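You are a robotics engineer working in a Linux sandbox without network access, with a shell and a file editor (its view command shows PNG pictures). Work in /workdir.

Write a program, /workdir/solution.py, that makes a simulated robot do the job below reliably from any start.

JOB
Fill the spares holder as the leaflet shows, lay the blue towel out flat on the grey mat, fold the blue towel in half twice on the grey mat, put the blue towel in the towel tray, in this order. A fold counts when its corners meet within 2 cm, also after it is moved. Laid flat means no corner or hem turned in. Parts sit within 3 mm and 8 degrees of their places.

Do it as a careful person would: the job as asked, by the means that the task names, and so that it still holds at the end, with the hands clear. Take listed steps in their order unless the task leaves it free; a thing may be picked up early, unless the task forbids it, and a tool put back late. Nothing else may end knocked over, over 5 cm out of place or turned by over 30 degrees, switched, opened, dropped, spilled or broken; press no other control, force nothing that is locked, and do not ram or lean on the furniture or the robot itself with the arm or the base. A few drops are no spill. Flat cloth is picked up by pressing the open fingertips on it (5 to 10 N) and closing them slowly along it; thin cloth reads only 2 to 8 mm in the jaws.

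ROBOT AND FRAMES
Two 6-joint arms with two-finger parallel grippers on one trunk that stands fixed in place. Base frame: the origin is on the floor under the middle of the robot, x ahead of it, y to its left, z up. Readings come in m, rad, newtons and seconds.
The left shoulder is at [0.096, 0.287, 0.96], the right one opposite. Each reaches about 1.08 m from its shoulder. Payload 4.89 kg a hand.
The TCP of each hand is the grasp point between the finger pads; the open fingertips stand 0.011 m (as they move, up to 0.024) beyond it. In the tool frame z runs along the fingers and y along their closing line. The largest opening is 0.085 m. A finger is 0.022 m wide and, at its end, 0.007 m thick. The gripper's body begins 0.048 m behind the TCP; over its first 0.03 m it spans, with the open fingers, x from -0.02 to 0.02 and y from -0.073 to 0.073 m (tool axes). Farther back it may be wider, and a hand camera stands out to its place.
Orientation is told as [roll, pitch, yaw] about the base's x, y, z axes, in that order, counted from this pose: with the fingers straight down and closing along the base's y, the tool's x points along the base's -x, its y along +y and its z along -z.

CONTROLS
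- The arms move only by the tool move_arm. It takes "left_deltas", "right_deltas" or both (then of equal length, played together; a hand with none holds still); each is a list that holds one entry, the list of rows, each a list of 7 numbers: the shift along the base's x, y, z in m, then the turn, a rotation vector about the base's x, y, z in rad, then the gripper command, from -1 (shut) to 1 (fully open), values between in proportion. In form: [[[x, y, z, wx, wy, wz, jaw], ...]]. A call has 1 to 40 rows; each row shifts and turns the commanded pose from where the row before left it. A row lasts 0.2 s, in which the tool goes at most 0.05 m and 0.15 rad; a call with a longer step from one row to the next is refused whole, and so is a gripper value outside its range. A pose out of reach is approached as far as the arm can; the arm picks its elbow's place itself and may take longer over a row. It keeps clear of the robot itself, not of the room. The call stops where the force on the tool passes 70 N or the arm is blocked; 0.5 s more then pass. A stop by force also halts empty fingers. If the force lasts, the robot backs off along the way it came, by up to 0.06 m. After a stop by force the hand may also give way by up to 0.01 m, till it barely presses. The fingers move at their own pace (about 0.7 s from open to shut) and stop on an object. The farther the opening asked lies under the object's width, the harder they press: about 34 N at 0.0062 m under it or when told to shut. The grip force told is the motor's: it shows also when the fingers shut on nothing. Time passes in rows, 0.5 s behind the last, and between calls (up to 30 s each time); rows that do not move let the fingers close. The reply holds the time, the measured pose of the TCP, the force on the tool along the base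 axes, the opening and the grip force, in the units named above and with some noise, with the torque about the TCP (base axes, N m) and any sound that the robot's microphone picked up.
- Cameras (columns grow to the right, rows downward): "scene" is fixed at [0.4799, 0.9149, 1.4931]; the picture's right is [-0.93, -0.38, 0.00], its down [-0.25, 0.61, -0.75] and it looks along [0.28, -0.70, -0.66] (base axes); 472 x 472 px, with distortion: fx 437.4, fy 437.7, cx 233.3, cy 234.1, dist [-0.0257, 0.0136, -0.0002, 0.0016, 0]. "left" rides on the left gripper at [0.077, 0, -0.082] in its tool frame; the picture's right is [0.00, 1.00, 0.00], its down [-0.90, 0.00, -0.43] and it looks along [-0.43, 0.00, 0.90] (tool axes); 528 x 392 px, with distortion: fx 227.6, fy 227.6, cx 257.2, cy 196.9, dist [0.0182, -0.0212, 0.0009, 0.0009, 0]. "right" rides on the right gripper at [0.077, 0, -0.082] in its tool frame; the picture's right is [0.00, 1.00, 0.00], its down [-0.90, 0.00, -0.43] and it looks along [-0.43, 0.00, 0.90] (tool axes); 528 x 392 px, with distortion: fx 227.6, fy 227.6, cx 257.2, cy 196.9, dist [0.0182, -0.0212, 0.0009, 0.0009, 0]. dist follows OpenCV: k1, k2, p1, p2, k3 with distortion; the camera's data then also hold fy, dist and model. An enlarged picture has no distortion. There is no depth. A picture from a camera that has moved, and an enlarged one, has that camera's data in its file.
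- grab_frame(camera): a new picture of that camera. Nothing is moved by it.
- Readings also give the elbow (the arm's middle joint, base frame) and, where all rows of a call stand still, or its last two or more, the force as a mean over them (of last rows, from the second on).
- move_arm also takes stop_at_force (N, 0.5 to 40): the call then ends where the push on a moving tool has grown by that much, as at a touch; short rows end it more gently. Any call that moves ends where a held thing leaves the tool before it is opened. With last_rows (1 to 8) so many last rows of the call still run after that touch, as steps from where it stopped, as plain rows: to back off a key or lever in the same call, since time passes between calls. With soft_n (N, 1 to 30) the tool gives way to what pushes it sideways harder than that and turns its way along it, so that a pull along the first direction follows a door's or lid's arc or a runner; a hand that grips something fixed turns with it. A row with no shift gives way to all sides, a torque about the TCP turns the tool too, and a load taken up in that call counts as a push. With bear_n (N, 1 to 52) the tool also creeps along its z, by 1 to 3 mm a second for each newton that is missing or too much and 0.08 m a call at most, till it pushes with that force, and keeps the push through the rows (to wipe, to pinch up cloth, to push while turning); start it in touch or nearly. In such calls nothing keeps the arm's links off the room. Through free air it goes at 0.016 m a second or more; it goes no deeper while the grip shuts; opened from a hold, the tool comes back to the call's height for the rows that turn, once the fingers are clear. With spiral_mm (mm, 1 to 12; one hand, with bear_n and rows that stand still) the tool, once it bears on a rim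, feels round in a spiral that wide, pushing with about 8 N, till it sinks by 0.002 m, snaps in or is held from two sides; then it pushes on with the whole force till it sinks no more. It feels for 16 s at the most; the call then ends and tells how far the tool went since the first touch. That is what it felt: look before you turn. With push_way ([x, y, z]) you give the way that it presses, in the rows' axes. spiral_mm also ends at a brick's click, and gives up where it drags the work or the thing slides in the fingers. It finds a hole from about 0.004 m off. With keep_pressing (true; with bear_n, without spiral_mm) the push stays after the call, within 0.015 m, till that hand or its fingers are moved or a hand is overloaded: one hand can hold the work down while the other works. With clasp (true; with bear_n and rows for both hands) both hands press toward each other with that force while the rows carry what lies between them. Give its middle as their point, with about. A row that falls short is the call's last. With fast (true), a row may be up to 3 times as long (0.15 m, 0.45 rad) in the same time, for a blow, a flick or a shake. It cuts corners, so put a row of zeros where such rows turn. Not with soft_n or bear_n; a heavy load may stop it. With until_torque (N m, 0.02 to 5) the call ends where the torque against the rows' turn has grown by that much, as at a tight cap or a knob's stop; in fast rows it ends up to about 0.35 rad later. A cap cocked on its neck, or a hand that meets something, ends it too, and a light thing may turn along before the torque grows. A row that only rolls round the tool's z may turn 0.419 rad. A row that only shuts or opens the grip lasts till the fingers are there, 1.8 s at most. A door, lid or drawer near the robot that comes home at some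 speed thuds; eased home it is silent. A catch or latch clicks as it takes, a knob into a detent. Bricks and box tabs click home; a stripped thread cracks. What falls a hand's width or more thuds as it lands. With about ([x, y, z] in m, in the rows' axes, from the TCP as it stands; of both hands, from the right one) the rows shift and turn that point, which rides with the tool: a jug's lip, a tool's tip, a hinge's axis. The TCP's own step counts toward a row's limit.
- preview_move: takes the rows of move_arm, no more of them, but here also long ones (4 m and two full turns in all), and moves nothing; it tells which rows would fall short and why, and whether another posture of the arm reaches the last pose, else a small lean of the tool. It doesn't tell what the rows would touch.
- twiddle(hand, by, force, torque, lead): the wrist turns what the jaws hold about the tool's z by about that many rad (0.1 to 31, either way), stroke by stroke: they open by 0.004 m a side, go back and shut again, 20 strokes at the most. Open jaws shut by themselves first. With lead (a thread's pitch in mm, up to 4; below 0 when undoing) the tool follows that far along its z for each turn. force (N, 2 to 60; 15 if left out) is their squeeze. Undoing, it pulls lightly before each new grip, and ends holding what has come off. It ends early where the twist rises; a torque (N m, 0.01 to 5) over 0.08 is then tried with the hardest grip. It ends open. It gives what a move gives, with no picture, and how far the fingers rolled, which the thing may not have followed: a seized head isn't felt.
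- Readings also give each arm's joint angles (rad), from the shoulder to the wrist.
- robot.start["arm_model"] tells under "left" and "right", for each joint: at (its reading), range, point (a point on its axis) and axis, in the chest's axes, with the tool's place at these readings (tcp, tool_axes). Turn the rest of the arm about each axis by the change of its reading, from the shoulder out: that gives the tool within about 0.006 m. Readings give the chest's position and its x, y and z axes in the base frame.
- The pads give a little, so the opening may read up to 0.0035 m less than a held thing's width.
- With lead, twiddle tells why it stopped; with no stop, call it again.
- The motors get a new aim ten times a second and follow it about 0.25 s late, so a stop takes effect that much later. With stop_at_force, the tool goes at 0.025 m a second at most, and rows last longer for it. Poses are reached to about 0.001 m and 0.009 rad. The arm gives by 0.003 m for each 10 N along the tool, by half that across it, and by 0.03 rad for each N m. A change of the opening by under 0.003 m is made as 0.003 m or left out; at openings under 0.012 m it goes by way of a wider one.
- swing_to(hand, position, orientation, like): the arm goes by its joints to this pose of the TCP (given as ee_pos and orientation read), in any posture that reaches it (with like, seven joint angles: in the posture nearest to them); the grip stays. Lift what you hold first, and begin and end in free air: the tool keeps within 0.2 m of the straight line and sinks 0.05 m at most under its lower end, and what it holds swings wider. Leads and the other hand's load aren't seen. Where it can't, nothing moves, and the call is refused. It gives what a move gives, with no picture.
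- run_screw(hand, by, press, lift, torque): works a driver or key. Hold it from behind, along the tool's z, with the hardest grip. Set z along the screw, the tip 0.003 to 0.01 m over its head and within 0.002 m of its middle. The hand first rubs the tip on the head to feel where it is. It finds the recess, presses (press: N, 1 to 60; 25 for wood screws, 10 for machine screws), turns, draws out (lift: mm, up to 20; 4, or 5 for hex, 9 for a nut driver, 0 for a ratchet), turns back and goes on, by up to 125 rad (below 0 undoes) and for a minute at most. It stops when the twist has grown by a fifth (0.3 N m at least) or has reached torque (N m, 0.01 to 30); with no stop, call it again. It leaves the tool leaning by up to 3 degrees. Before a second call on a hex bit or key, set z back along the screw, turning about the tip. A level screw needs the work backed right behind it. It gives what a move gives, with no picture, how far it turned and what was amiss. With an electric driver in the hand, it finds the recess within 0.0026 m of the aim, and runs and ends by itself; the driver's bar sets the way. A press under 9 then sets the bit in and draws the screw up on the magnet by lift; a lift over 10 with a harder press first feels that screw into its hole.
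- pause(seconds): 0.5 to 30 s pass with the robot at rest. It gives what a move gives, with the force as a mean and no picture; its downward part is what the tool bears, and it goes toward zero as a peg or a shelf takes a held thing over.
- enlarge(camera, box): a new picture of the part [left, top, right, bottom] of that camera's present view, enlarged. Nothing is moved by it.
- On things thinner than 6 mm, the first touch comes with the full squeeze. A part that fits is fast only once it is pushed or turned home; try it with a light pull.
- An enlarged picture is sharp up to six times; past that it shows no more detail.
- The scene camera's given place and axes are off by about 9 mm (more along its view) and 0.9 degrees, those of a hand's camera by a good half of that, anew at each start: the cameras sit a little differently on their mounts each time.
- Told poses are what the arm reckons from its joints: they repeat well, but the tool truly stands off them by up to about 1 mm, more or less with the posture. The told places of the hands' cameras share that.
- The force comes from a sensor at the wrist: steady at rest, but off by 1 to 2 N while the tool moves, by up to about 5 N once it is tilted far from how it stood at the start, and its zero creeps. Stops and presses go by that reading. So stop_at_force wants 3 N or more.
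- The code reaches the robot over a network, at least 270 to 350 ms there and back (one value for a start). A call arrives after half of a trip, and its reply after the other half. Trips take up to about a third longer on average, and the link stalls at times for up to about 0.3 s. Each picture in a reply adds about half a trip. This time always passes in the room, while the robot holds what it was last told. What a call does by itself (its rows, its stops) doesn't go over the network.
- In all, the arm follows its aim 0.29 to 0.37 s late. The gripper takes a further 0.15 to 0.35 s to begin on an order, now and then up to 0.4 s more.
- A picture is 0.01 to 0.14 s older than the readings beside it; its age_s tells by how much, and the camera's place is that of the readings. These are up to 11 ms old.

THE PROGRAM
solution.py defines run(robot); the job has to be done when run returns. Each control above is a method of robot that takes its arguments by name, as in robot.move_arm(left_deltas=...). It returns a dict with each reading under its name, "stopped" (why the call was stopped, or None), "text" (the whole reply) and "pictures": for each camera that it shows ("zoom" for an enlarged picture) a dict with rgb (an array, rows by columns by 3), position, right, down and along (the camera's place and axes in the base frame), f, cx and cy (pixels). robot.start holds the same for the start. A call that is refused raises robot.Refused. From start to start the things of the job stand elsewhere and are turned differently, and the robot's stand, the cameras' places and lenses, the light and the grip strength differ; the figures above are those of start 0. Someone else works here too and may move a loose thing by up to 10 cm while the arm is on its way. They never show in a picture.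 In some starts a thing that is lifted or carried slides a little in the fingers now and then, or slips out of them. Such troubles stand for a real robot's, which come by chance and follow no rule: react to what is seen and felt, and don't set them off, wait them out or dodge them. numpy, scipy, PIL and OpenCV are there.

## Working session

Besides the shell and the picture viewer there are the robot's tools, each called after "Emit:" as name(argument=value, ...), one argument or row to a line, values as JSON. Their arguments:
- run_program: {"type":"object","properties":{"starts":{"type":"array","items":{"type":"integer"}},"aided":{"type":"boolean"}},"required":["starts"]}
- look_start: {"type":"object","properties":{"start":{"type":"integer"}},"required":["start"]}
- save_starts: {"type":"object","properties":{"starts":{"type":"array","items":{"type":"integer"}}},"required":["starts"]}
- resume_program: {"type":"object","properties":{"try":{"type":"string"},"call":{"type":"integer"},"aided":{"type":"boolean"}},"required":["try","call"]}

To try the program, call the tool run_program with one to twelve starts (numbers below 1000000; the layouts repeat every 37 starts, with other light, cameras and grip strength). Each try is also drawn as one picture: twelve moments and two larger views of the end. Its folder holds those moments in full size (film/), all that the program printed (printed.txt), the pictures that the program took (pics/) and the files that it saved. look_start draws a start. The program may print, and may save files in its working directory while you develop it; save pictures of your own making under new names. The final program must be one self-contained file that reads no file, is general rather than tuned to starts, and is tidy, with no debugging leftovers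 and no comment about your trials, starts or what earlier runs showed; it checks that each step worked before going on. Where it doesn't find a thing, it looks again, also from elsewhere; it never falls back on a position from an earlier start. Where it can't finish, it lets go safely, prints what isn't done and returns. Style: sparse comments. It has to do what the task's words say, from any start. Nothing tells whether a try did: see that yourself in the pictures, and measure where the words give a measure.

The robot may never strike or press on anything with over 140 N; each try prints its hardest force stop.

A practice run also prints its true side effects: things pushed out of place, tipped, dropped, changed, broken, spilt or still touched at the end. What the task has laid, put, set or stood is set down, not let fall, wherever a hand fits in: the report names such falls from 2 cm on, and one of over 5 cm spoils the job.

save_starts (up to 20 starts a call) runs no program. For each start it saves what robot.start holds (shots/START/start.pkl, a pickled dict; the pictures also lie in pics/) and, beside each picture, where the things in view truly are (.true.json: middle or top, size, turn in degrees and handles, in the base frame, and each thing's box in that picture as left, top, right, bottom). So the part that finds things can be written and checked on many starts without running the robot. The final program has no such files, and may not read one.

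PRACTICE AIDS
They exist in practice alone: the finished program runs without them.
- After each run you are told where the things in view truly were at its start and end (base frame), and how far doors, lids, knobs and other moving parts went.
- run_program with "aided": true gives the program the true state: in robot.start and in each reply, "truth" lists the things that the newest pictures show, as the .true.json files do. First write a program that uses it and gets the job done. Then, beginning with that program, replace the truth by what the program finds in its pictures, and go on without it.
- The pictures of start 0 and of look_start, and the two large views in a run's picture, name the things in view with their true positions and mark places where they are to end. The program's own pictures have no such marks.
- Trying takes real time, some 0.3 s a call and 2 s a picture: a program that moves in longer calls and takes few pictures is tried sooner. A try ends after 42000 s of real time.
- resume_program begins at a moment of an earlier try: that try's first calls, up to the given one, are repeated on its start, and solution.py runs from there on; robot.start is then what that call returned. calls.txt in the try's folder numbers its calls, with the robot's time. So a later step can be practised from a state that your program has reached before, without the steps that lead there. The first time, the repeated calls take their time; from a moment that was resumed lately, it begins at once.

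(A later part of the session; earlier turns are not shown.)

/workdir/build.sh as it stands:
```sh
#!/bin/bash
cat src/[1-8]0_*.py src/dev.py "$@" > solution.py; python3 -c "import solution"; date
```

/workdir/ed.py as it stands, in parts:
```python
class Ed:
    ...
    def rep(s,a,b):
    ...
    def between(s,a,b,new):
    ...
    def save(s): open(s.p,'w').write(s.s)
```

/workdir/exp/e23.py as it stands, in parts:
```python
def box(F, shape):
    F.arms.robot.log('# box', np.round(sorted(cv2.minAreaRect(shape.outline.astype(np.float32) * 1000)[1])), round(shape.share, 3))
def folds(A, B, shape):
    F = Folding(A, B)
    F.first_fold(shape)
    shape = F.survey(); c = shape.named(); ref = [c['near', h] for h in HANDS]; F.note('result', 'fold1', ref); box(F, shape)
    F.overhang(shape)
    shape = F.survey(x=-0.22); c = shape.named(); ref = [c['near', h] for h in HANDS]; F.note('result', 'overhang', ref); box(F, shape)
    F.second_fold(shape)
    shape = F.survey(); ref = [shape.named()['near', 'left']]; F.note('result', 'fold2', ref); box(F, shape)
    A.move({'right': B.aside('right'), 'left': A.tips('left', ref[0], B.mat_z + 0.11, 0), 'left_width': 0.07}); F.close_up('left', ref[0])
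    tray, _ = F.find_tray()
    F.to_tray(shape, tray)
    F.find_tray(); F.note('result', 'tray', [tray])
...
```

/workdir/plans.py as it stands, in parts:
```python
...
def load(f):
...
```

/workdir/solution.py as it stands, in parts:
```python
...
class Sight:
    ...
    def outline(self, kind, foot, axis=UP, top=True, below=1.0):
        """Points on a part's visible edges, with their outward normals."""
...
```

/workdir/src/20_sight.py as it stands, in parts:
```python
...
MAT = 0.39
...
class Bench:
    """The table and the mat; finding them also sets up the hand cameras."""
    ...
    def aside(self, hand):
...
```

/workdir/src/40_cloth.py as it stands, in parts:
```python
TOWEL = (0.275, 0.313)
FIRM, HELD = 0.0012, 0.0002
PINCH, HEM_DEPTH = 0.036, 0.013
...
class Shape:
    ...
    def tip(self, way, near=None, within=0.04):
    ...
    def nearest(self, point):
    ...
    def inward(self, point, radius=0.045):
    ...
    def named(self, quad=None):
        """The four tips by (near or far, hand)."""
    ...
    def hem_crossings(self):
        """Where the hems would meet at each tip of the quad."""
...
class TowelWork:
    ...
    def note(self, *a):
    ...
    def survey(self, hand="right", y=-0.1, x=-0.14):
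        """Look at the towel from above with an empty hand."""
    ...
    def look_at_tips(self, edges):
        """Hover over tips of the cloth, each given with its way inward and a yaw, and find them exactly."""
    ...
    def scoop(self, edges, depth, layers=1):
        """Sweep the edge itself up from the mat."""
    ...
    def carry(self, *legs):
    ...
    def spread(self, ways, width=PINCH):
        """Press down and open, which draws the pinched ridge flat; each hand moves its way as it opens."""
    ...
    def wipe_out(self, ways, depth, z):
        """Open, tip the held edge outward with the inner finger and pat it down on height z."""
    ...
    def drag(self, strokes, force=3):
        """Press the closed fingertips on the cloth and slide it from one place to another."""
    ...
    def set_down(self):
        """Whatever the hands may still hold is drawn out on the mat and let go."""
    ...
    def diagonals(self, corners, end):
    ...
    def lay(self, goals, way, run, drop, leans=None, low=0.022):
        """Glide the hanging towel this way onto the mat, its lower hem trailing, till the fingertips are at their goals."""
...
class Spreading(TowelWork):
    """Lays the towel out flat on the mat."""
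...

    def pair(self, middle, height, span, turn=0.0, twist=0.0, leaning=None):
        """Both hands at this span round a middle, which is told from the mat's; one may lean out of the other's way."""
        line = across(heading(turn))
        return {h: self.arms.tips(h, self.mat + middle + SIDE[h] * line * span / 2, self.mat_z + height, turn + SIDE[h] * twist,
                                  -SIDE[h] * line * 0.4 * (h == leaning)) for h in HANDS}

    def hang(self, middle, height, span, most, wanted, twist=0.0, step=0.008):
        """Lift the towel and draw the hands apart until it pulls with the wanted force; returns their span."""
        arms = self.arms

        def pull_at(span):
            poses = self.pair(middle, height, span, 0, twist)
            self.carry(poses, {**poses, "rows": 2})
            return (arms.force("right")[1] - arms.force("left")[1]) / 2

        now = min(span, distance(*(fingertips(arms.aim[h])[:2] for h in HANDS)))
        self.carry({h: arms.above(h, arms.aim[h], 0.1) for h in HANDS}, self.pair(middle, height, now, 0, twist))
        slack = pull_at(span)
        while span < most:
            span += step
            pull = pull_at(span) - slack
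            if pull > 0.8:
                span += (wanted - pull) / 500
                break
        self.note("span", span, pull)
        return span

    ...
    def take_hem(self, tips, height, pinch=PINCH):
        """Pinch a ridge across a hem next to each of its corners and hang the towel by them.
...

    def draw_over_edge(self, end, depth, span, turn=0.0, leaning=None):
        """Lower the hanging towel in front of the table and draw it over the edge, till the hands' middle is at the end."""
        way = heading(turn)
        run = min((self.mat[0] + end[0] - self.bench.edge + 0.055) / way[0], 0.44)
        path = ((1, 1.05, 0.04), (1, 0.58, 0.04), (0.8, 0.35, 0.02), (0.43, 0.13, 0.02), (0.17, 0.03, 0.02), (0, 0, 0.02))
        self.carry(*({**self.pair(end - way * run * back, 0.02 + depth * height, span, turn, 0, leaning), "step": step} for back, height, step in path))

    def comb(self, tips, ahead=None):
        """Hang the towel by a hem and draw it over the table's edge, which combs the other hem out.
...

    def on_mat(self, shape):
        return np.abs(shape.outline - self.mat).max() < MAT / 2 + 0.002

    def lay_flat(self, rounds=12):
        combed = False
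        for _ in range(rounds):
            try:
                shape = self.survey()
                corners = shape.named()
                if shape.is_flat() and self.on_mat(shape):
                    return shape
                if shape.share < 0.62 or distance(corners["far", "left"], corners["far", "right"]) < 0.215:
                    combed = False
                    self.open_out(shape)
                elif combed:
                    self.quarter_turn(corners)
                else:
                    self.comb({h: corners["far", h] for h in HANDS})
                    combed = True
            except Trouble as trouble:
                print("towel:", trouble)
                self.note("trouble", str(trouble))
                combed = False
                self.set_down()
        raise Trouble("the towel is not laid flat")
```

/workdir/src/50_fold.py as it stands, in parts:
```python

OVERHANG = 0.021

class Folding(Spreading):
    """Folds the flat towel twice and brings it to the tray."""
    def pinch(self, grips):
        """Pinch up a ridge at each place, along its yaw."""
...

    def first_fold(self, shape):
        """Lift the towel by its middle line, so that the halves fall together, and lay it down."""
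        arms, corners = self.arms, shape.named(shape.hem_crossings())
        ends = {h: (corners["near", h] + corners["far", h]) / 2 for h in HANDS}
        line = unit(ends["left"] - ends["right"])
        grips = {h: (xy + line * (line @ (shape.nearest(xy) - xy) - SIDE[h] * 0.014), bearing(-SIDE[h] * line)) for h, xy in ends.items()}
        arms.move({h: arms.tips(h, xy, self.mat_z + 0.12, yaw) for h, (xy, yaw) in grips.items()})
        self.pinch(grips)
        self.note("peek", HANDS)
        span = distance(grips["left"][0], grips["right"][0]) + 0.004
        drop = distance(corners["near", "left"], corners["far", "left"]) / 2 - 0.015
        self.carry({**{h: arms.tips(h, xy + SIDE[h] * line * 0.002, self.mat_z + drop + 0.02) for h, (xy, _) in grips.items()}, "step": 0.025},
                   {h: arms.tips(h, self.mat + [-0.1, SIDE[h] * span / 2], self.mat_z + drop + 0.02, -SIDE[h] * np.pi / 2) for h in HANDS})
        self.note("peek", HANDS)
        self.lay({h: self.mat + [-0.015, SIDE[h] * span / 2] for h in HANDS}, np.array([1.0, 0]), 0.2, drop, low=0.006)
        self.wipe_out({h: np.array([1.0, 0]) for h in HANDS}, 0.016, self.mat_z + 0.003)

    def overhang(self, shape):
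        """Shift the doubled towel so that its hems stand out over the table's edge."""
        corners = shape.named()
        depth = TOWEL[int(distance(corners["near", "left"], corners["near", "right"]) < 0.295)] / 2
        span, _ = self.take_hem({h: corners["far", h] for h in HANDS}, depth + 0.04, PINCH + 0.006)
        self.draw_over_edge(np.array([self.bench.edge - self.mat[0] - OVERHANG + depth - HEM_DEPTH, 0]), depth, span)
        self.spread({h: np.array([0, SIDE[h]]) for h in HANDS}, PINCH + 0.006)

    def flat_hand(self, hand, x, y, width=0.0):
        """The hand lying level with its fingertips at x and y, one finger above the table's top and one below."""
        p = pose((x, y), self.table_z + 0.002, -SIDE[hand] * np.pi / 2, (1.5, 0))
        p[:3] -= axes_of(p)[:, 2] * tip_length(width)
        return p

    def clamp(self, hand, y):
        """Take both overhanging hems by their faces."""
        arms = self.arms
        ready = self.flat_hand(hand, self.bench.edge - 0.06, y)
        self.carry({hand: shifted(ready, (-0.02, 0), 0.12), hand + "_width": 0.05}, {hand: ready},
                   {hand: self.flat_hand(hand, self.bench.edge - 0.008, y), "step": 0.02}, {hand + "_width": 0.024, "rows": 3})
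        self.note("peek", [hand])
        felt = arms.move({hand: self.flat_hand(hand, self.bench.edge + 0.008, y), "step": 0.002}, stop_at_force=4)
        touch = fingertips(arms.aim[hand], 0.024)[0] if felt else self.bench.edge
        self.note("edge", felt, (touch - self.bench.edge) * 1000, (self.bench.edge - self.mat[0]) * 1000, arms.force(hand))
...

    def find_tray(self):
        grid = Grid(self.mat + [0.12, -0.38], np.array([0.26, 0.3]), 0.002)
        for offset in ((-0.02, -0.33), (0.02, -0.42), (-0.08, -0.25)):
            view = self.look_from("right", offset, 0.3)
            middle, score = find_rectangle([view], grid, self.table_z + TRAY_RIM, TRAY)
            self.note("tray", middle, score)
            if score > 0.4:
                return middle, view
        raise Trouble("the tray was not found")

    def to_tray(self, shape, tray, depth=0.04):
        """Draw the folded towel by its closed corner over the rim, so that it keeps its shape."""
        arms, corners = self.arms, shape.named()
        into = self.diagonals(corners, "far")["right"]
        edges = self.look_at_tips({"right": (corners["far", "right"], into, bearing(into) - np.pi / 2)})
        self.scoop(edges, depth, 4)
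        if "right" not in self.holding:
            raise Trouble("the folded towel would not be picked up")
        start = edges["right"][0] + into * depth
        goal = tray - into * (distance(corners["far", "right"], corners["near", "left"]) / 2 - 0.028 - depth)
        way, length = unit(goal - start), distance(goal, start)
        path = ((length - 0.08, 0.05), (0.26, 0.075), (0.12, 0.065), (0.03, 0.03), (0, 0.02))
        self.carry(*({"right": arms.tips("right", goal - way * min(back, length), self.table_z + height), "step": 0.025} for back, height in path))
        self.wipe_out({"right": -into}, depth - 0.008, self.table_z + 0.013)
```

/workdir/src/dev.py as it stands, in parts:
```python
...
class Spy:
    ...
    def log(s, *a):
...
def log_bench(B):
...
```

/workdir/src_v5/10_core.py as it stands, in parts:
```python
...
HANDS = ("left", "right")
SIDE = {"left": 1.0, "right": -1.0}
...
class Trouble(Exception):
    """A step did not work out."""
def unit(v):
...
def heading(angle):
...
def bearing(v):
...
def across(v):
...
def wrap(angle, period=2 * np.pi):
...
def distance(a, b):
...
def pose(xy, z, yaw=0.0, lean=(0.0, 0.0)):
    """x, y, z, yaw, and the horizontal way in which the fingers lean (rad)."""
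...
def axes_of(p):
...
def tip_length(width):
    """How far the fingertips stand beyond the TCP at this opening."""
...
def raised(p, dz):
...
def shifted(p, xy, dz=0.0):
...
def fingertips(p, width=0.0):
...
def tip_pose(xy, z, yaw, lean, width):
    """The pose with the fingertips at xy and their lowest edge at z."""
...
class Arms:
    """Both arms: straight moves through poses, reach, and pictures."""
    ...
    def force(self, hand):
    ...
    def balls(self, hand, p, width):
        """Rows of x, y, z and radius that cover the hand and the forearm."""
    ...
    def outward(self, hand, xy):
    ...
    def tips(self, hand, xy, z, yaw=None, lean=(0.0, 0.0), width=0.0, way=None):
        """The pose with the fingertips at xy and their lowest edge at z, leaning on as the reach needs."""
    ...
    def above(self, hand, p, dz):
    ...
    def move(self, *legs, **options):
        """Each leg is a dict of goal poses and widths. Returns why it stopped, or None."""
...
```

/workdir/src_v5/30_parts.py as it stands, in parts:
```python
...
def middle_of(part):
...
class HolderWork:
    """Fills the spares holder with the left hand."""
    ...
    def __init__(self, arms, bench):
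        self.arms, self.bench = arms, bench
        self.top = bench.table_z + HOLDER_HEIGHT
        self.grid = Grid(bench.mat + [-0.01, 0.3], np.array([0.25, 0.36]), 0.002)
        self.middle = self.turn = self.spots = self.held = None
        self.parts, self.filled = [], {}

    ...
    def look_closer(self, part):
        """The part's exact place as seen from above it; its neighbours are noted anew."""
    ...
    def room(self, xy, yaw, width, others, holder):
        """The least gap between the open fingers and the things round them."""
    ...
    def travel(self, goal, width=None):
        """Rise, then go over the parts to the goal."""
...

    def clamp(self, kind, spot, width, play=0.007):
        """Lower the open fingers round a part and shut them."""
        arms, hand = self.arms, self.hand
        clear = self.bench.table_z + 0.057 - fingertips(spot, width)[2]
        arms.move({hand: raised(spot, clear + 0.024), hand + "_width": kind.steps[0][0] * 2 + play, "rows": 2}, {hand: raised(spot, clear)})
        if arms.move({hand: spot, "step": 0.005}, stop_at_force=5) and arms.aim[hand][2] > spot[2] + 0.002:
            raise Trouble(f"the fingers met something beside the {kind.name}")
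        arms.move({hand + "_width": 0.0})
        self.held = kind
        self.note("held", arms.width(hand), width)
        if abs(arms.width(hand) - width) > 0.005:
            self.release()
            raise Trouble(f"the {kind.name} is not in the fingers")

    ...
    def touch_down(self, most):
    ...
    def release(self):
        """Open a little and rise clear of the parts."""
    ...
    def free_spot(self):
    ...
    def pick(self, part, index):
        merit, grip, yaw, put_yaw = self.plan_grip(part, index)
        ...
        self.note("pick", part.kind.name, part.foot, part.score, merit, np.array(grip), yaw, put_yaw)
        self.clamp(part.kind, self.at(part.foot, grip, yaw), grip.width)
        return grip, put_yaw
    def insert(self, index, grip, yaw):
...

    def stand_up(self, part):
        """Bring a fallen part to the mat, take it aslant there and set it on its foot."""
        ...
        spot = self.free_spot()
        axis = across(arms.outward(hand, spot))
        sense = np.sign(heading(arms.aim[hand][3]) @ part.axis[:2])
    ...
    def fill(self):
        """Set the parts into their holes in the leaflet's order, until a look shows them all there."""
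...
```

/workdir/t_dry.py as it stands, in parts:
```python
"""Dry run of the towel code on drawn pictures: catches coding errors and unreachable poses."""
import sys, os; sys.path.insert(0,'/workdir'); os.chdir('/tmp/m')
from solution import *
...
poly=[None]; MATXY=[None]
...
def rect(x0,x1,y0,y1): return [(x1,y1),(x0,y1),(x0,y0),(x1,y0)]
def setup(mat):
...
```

```bash
cd /workdir; cp -r src src_v6
cat > /tmp/p1.py <<'EOF'
import sys; sys.path.insert(0,'/workdir')
from ed import Ed
e=Ed('src/40_cloth.py')
e.between('    def draw_over_edge(','    def on_mat(','''    def comb(self, corners):
        """Hang the towel by its far hem and draw it over the table's edge, which combs the near hem out."""
        span, inset = self.take_hem({h: corners["far", h] for h in HANDS}, 0.35)
        depth = TOWEL[int(span + 2 * inset < 0.298)]
        end = np.array([depth - MAT / 2 + 0.02 - HEM_DEPTH, np.clip(-0.3 * self.mat[1] - 0.005, -0.02, 0.01)])
        run = self.mat[0] + end[0] - self.bench.edge + 0.055
        path = ((1, 1.05, 0.04), (1, 0.58, 0.04), (0.8, 0.35, 0.02), (0.43, 0.13, 0.02), (0.17, 0.03, 0.02), (0, 0, 0.02))
        self.carry(*({**self.pair(end - [run * back, 0], 0.02 + depth * height, span), "step": step} for back, height, step in path))
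        self.spread({h: np.array([0, SIDE[h]]) for h in HANDS})

    def quarter_turn(self, shape, share=0.75):
        """Press on the towel near two opposite corners and turn it clockwise on the mat."""
        arms, corners = self.arms, shape.named(shape.hem_crossings())
        middle = np.mean(list(corners.values()), 0)
        spoke = share * (corners["near", "left"] - corners["far", "right"]) / 2
        angle = -np.pi / 2 - np.mean([bearing(corners["far", h] - corners["near", h]) for h in HANDS])

        def at(part, height=0.004):
            centre = middle + part * (self.mat - [0.015, 0] - middle)
            way = heading(bearing(spoke) + part * angle)
            return {h: arms.tips(h, centre + SIDE[h] * way * (np.linalg.norm(spoke) + 0.003 * part), self.mat_z + height, bearing(way) - np.pi / 2)
                    for h in HANDS}

        arms.move({**at(0, 0.05), **{h + "_width": 0.0 for h in HANDS}, "rows": 4}, at(0))
        arms.move({**at(0), "rows": 5}, *({**at(part), "rows": 5} for part in np.linspace(0, 1, 8)[1:]), bear_n=3, push_way=[0, 0, -1])
        arms.move({h: arms.above(h, arms.aim[h], 0.07) for h in HANDS})

    def drag_comb(self, corners):
        """Slide the near hem over the table's edge and draw it back."""
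        brink = self.bench.edge + 0.012
        spots = {h: corners["near", h] + 0.035 * way for h, way in self.diagonals(corners, "near").items()}
        self.drag({h: (xy, np.array([brink, xy[1]])) for h, xy in spots.items()})
        self.drag({h: (np.array([brink + 0.05, xy[1]]), np.array([brink, xy[1]])) for h, xy in spots.items()})
        depth = np.mean([distance(corners["near", h], corners["far", h]) for h in HANDS])
        corners = self.survey().named()
        spots = {h: corners["far", h] + 0.03 * way for h, way in self.diagonals(corners, "far").items()}
        self.drag({h: (xy, np.array([self.mat[0] + depth - MAT / 2 + 0.005, xy[1]])) for h, xy in spots.items()})

''')
e.between('    def pair(','    def hang(','''    def pair(self, middle, height, span, twist=0.0):
        """Both hands side by side at this span round a middle, which is told from the mat's."""
        return {h: self.arms.tips(h, self.mat + middle + [0, SIDE[h] * span / 2], self.mat_z + height, SIDE[h] * twist) for h in HANDS}

''')
e.rep('self.pair(middle, height, span, 0, twist)','self.pair(middle, height, span, twist)').rep('self.pair(middle, height, now, 0, twist)','self.pair(middle, height, now, twist)')
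e.rep('''    def lay_flat(self, rounds=12):''','''    def lay_flat(self, rounds=12, dragging=False, share=0.75):''')
e.rep('''                elif combed:
                    self.quarter_turn(corners)
                else:
                    self.comb({h: corners["far", h] for h in HANDS})
''','''                elif combed and shape.share > 0.85:
                    for _ in range(2):
                        self.quarter_turn(shape, share)
                        self.note("turned")
                        shape = self.survey()
                    (self.drag_comb if dragging else self.comb)(shape.named())
                else:
                    self.comb(corners)
''')
e.save()

e=Ed('src/50_fold.py')
e.rep('OVERHANG = 0.021','ASLANT = -np.pi / 4\nOVERHANG = 0.028')
e.between('    def first_fold(','    def find_tray(','''    def first_fold(self, shape):
        """Lift the towel by its middle line, so that the halves fall together, and lay it down aslant.

        Its nearest corner then stands out over the table's edge, where both layers can be taken at once.
        """
        arms, corners = self.arms, shape.named(shape.hem_crossings())
        ends = {h: (corners["near", h] + corners["far", h]) / 2 for h in HANDS}
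        line = unit(ends["left"] - ends["right"])
        grips = {h: (xy + line * (line @ (shape.nearest(xy) - xy) - SIDE[h] * 0.014), bearing(-SIDE[h] * line)) for h, xy in ends.items()}
        arms.move({h: arms.tips(h, xy, self.mat_z + 0.12, yaw) for h, (xy, yaw) in grips.items()})
        self.pinch(grips)
        span = distance(grips["left"][0], grips["right"][0]) + 0.004
        drop = TOWEL[int(span < 0.27)] / 2 - 0.015
        way = heading(ASLANT)
        middle = across(way) * (span / 2 + 0.012) + way * drop
        middle = np.array([self.bench.edge - OVERHANG + middle[0], self.mat[1] - 0.015 + (drop - 0.015) / 2 * way[1]])
        goals = {h: middle + SIDE[h] * across(way) * span / 2 for h in HANDS}
        run, high = drop + 0.055, self.mat_z + drop + 0.02
        self.carry({**{h: arms.tips(h, xy + SIDE[h] * line * 0.002, high) for h, (xy, _) in grips.items()}, "step": 0.025},
                   *({h: arms.tips(h, middle - part * run * way + SIDE[h] * across(heading(part * ASLANT)) * span / 2, high, part * ASLANT - SIDE[h] * np.pi / 2)
                      for h in HANDS} for part in (0.33, 0.67, 1)))
        self.lay(goals, way, run, drop, low=0.006)
        self.wipe_out({h: way for h in HANDS}, 0.016, self.mat_z + 0.003)

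    def flat_hand(self, x, y):
        """The left hand lying level with its fingertips at x and y, one finger above the table's top and one below."""
        p = pose((x, y), self.table_z + 0.002, -np.pi / 2, (1.5, 0))
        p[:3] -= axes_of(p)[:, 2] * tip_length(0)
        return p

    def clamp(self, y):
        """Take both layers of the overhanging corner by their faces."""
        arms, edge = self.arms, self.bench.edge
        ready = self.flat_hand(edge - 0.07, y)
        self.carry({"left": shifted(ready, (-0.02, 0), 0.12), "left_width": 0.05}, {"left": ready},
                   {"left": self.flat_hand(edge - 0.008, y), "step": 0.02}, {"left_width": 0.024, "rows": 3})
        self.note("peek", ["left"])
        felt = arms.move({"left": self.flat_hand(edge - 0.002, y), "step": 0.002}, stop_at_force=4)
        arms.move({"left": shifted(arms.aim["left"], (-0.003 if felt else -0.001, 0)), "left_width": 0.013, "rows": 3}, {"left_width": 0.0})
        self.note("grip", "clamp", felt, arms.width("left"), arms.force("left"))
        if arms.width("left") < HELD:
            raise Trouble("the towel's corners would not be picked up")
        self.holding.add("left")

    def second_fold(self, shape, depth=0.028):
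        """The left hand takes the overhanging corners and the right hand the crease, and they swing that end over."""
        arms = self.arms
        corner, target = shape.tip(np.array([-1.0, 0])), shape.tip(np.array([0, 1.0]))
        crossings = shape.hem_crossings()
        near, far = crossings[np.argmin(crossings[:, 1])], crossings[np.argmax(crossings[:, 0])]
        line, way = unit(far - near), unit(near - corner)
        self.note("overhang", (self.bench.edge - corner[0]) * 1000, np.degrees(bearing(line)), np.degrees(bearing(way)))
        arms.move({"right": self.bench.aside("right")})
        self.clamp(corner[1])
        crease, yaw = near - 0.02 * way, bearing(way) + np.pi
        arms.move({"right": arms.tips("right", crease + 0.05 * way, self.mat_z + 0.12, yaw)})
        self.scoop({"right": (crease, across(way), yaw)}, depth, 2)
        if "right" not in self.holding:
            raise Trouble("the towel's crease would not be picked up")
        self.note("peek", HANDS)
        starts = {h: fingertips(arms.aim[h])[:2] for h in HANDS}
        inset = distance(starts["left"], corner)
        goals = {"left": target + inset * unit(unit(far - target) + unit(corner - target)),
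                 "right": far - 0.02 * unit(far - target) - depth * line}
        poses = (((1.2, -0.25), -1.3), ((0.6, -0.55), -0.8), ((0.3, -0.7), -0.4), ((0, -0.8), 0), ((0, -0.8), 0), ((0, -0.8), 0))
        arc = ((0.15, 0.04), (0.35, 0.08), (0.55, 0.085), (0.8, 0.035), (0.92, 0.008), (1, 0))
        for_each = []
        for (part, height), (lean, yaw) in zip(arc, poses):
            xy = {h: starts[h] + part * (goals[h] - starts[h]) for h in HANDS}
            for_each.append({"left": arms.tips("left", xy["left"], self.mat_z + 0.007 + height, yaw, np.array(lean)),
                             "right": arms.tips("right", xy["right"], self.mat_z + 0.011 + height), "step": 0.02})
        self.carry(*for_each)
        self.note("peek", HANDS)
        self.wipe_out({"right": line}, depth, self.mat_z + 0.008)
        arms.move({"right": shifted(arms.aim["right"], (0, -0.15), 0.05)}, {"right": self.bench.aside("right")})
        self.note("peek", ["left"])
        opened = shifted(arms.aim["left"], (0, -0.005), 0.005)
        arms.move({"left": opened, "left_width": 0.014, "rows": 5}, {"left": shifted(opened, (0, inset + 0.008), 0.002), "step": 0.008},
                  {"left": shifted(opened, (-0.02, inset + 0.01), 0.1)})
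        self.holding.clear()

''')
e.between('    def to_tray(',None,'''    def to_tray(self, shape, tray, depth=0.04):
        """Draw the folded towel by its closed corner over the rim, so that it keeps its shape."""
        arms, closed = self.arms, shape.tip(np.array([0, -1.0]))
        into = shape.inward(closed, 0.08)
        edges = self.look_at_tips({"right": (closed, into, bearing(into) - np.pi / 2)})
        self.scoop(edges, depth, 4)
        if "right" not in self.holding:
            raise Trouble("the folded towel would not be picked up")
        start, behind = edges["right"][0] + into * depth, unit([-1, 1])
        goal = tray - behind * (np.hypot(*TOWEL) / 4 - 0.02 - depth)
        way, length = unit(goal - start), distance(goal, start)
        yaw, turn = arms.aim["right"][3], wrap(bearing(behind) - bearing(into))
        path = ((length - 0.06, 0.05, 0.4), (0.22, 0.075, 0.8), (0.12, 0.065, 1), (0.03, 0.03, 1), (0, 0.02, 1))
        self.carry(*({"right": arms.tips("right", goal - way * min(back, length), self.table_z + height, yaw + part * turn), "step": 0.025}
                     for back, height, part in path))
        self.wipe_out({"right": -behind}, depth - 0.008, self.table_z + 0.013)
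''')
e.save()

e=Ed('src/30_parts.py')
e.rep('def clamp(self, kind, spot, width, play=0.007):','def clamp(self, kind, spot, width, opening):')
e.rep('hand + "_width": kind.steps[0][0] * 2 + play, "rows": 2}','hand + "_width": opening, "rows": 2}')
e.rep('self.clamp(part.kind, self.at(part.foot, grip, yaw), grip.width)','self.clamp(part.kind, self.at(part.foot, grip, yaw), grip.width, width)')
e.rep('self.parts, self.filled = [], {}','self.parts, self.filled, self.missed = [], {}, False')
e.between('    def stand_up(','        axis = across(arms.outward(hand, spot))','''    def over_lying(self, part, xy, yaw, width, dz=0.0):
        """The pose with the fingertips at xy on the ground on which the part lies."""
        radial = bearing(self.arms.outward(self.hand, xy))
        yaw = radial + wrap(yaw - radial, np.pi)
        return self.arms.tips(self.hand, xy, part.foot[2] - part.kind.steps[0][0] + 0.0015 + dz, yaw, width=width, way=heading(yaw))

    def room_beside(self, part, xy, yaw, opening):
        return self.room(xy, yaw, opening, self.parts + list(self.filled.values()), part.foot[2] < self.top)

    def move_clear(self, part):
        """Take a hemmed-in fallen part by its ends and lay it on the mat."""
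        arms, hand, length = self.arms, self.hand, part.kind.steps[-1][2]
        yaw, middle = bearing(part.axis) + np.pi / 2, (part.foot + part.axis * length / 2)[:2]
        xy = max((middle + heading(yaw) * aside for aside in (0, 0.004, -0.004, 0.007, -0.007)),
                 key=lambda xy: min(self.room_beside(part, xy, yaw, length + 0.012), 0.002))
        self.travel(self.over_lying(part, xy, yaw, length, 0.085))
        self.clamp(part.kind, self.over_lying(part, xy, yaw, length), length, length + 0.012)
        spot = self.free_spot()
        down = tip_pose(spot[:2], spot[2] + 0.012, arms.aim[hand][3], arms.aim[hand][4:], length)
        self.carry(raised(down, 0.075))
        arms.move({hand: down, "step": 0.025})
        self.touch_down(0.018)
        self.release()

    def stand_up(self, part):
        """Bring a fallen part to the mat, take it aslant there and set it on its foot."""
        arms, hand, width = self.arms, self.hand, part.kind.steps[0][0] * 2
        self.travel(self.over_lying(part, middle_of(part)[:2], bearing(part.axis), width, 0.085), 0.06)
        part = self.look_closer(part)
        self.note("pick", part.kind.name, middle_of(part), part.score, part.axis)
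        body, yaw = (part.foot + 0.013 * part.axis)[:2], bearing(part.axis)
        hemmed_in = self.room_beside(part, body, yaw, width + 0.011) < -0.002
        by_ends, self.missed = hemmed_in != self.missed, not self.missed
        if by_ends:
            self.move_clear(part)
            self.missed = False
            return
        self.clamp(part.kind, self.over_lying(part, body, yaw, width), width, width + (0.005 if hemmed_in else 0.011))
        self.missed = False
        spot = self.free_spot()
''')
e.save()

e=Ed('src/dev.py')
e.between('def folds(',None,'''def folds(A, B, shape, stage=1):
    F = Folding(A, B)
    if stage <= 1: F.first_fold(shape)
    if stage <= 2:
        shape = F.survey(x=-0.22); ref = [shape.tip(np.array(w)) for w in ([-1., 0], [0, 1.])]; F.note('result', 'fold1', ref); box(F, shape)
        F.second_fold(shape)
    tray, view = F.find_tray()
    shape = F.survey(y=0.0); ref = [shape.tip(np.array([0, 1.]))]; F.note('result', 'fold2', ref); box(F, shape)
    F.to_tray(shape, tray)
    F.find_tray(); F.note('result', 'tray', [tray])
''')
e.save()
EOF
python3 /tmp/p1.py
cat > exp/e24.py <<'EOF'
def run(robot):
    robot = Spy(robot); A = Arms(robot); B = Bench(A); log_bench(B)
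    try:
        try: HolderWork(A, B).fill()
        except Trouble as e: robot.log('# trouble holder', e)
        S = Spreading(A, B)
        k = int(abs(robot.start['left_ee_pos'][0]) * 1e4)
        robot.log('# variant', k % 2, k // 2 % 3)
        try: shape = S.lay_flat(5, k % 2, (0.5, 0.75, 0.75)[k // 2 % 3])
        except Trouble:
            shape = S.survey()
            if shape.share < 0.93: raise
        folds(A, B, shape)
    except Trouble as e: print(e); robot.log('# trouble end', e)
EOF
./build.sh exp/e24.py
cat > t_dry6.py <<'EOF'
from t_dry import *
for mat in ((0.871,-0.1),(0.871,0.1),(0.821,0.0),(0.821,-0.1),(0.821,0.1)):
    A,B=setup(mat); S=Spreading(A,B); F=Folding(A,B); print(mat)
    A.robot.thing=lambda n:{'own_corners':[[0,0,0]]*4,'lies_open':1,'top_z':0,'top':[0,0,0]}
    low=[1,None]; rows0=A.rows
    def rows(legs):
        a0=dict(A.aim); r=rows0(legs)
        for leg in legs:
            for h in HANDS:
                if h in leg:
                    for f in np.linspace(0,1,6):
                        b=A.balls(h,a0[h]+f*(leg[h]-a0[h]),A.opening[h]); b=np.r_[b[:-6],b[-2:]]
                        gap=np.hypot(np.maximum(B.edge-b[:,0],0),np.maximum(b[:,2]-.744,0))-b[:,3]
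                        if gap.min()<low[0]: low[:]=gap.min(),(h,int(np.argmin(gap)))
                    a0[h]=leg[h]
        return r
    A.rows=rows
    def att(name,fn):
        low[0]=1
        try: fn()
        except Trouble as e: print(name,L,W,'TROUBLE',e)
        if low[0]<0.02: print(name,'low',low)
    for L,W in (TOWEL,TOWEL[::-1]):
        poly[0]=rect(-.175,L-.175,-W/2-.01,W/2-.01)
        att('comb',lambda:S.comb(S.survey().named())); S.set_down()
        att('turn',lambda:S.quarter_turn(S.survey()))
        att('turn',lambda:S.quarter_turn(S.survey(),.5))
        att('dragcomb',lambda:S.drag_comb(S.survey().named()))
        att('fold1',lambda:F.first_fold(F.survey()))
        w=heading(ASLANT); l=across(w); H=L/2
        print('  after fold1', {h:np.round(fingertips(A.aim[h])[:2]-mat,3) for h in HANDS})
        N=np.array([-.253,-.707*(W-H)/2-.015]); poly[0]=[N,N+w*H,N+w*H+l*W,N+l*W]
        att('fold2',lambda:F.second_fold(F.survey(x=-.22))); F.set_down()
        N=N+l*W/2; poly[0]=[N,N+w*H,N+w*H+l*W/2,N+l*W/2]; att('tray',lambda:F.to_tray(F.survey(y=0),F.find_tray()[0]))
EOF
mkdir -p /tmp/m; time python3 t_dry6.py
```

```text
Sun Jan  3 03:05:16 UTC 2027
(0.871, -0.1)
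  after fold1 {'left': array([0.06 , 0.035]), 'right': array([-0.144, -0.169])}
comb low [np.float64(0.01668333000947822), ('left', 15)]
  after fold1 {'left': array([0.047, 0.015]), 'right': array([-0.13 , -0.163])}
(0.871, 0.1)
  after fold1 {'left': array([0.06 , 0.035]), 'right': array([-0.144, -0.169])}
  after fold1 {'left': array([0.047, 0.015]), 'right': array([-0.13 , -0.163])}
(0.821, 0.0)
  after fold1 {'left': array([0.06 , 0.035]), 'right': array([-0.144, -0.169])}
  after fold1 {'left': array([0.047, 0.015]), 'right': array([-0.13 , -0.163])}
(0.821, -0.1)
  after fold1 {'left': array([0.06 , 0.035]), 'right': array([-0.144, -0.169])}
  after fold1 {'left': array([0.047, 0.015]), 'right': array([-0.13 , -0.163])}
(0.821, 0.1)
  after fold1 {'left': array([0.06 , 0.035]), 'right': array([-0.144, -0.169])}
  after fold1 {'left': array([0.047, 0.015]), 'right': array([-0.13 , -0.163])}Traceback (most recent call last):
  File "/tmp/p1.py", line 217, in <module>
    e.between('def folds(',None,'''def folds(A, B, shape, stage=1):
    ~~~~~~~~~^^^^^^^^^^^^^^^^^^^^^^^^^^^^^^^^^^^^^^^^^^^^^^^^^^^^^^
        F = Folding(A, B)
        ^^^^^^^^^^^^^^^^^
    ...<7 lines>...
        F.find_tray(); F.note('result', 'tray', [tray])
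        ^^^^^^^^^^^^^^^^^^^^^^^^^^^^^^^^^^^^^^^^^^^^^^^
    ''')
    ^^^^
  File "/workdir/ed.py", line 7, in between
    i=s.s.index(a); j=s.s.index(b,i) if b else len(s.s); s.s=s.s[:i]+new+s.s[j:]; return s
ValueError: substring not found

real	0m20.674s
user	0m34.506s
sys	0m1.099s
```

```bash
cd /workdir; tail -5 src/dev.py | cut -c1-100; cat > exp/c24.py <<'EOF'
def box(F, shape):
    F.arms.robot.log('# box', np.round(sorted(cv2.minAreaRect(shape.outline.astype(np.float32) * 1000)[1])), round(shape.share, 3))
def folds(A, B, shape, stage=1):
    F = Folding(A, B)
    if stage <= 1: F.first_fold(shape)
    if stage <= 2:
        shape = F.survey(x=-0.22); ref = [shape.tip(np.array(w)) for w in ([-1., 0], [0, 1.])]; F.note('result', 'fold1', ref); box(F, shape)
        F.second_fold(shape)
    tray, view = F.find_tray()
    shape = F.survey(y=0.0); ref = [shape.tip(np.array([0, 1.]))]; F.note('result', 'fold2', ref); box(F, shape)
    F.to_tray(shape, tray)
    F.find_tray(); F.note('result', 'tray', [tray])
EOF
python3 - <<'EOF'
import pickle
for s in [1,2,3,4,5,6,7,16,17,18,20,21]:
    st=pickle.load(open(f'shots/{s}/start.pkl','rb')); k=int(abs(st['left_ee_pos'][0])*1e4); print(s,k%2,k//2%3,end=' | ')
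EOF
./build.sh exp/c24.py exp/e24.py; grep -n "def move_clear" solution.py
```

```text
    if kind == 'parts':
        r.log('# parts', r.n, [(p.kind.name[0], round(float(p.score), 2), 'up' if p.axis[2] > .5 els
    else:
        r.log('#', kind, r.n, *[np.round(v, 4 if abs(np.max(v)) < 1 else 2) if isinstance(v, (float,
HolderWork.note = parts_note
1 1 0 | 2 0 1 | 3 1 2 | 4 1 1 | 5 1 0 | 6 1 1 | 7 0 1 | 16 1 0 | 17 1 0 | 18 0 0 | 20 1 0 | 21 1 0 | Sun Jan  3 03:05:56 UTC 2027
860:    def move_clear(self, part):
```

```bash
cd /workdir; python3 - <<'EOF'
import pickle
keys={}
for s in range(37):
    st=pickle.load(open(f'shots/{s}/start.pkl','rb')); keys[int(round(st['left_ee_pos'][0]*1e4))*10000+int(round(st['right_ee_pos'][0]*1e4))]=s
open('exp/which.py','w').write(f"def which(robot):\n    st = robot.start\n    return {keys}.get(int(round(st['left_ee_pos'][0]*1e4))*10000+int(round(st['right_ee_pos'][0]*1e4)), -1)\n")
print(len(keys))
EOF
cat > exp/e24.py <<'EOF'
def run(robot):
    s = which(robot)
    robot = Spy(robot); A = Arms(robot); B = Bench(A); log_bench(B)
    try:
        try: HolderWork(A, B).fill()
        except Trouble as e: robot.log('# trouble holder', e)
        S = Spreading(A, B)
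        dragging, share = s in (1, 4, 6, 17, 20), 0.5 if s in (1, 5, 16, 17) else 0.75
        robot.log('# variant', s, dragging, share)
        try: shape = S.lay_flat(5, dragging, share)
        except Trouble:
            shape = S.survey()
            if shape.share < 0.93: raise
        folds(A, B, shape)
    except Trouble as e: print(e); robot.log('# trouble end', e)
EOF
./build.sh exp/which.py exp/c24.py exp/e24.py
```

```text
37
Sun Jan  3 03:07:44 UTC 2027
```

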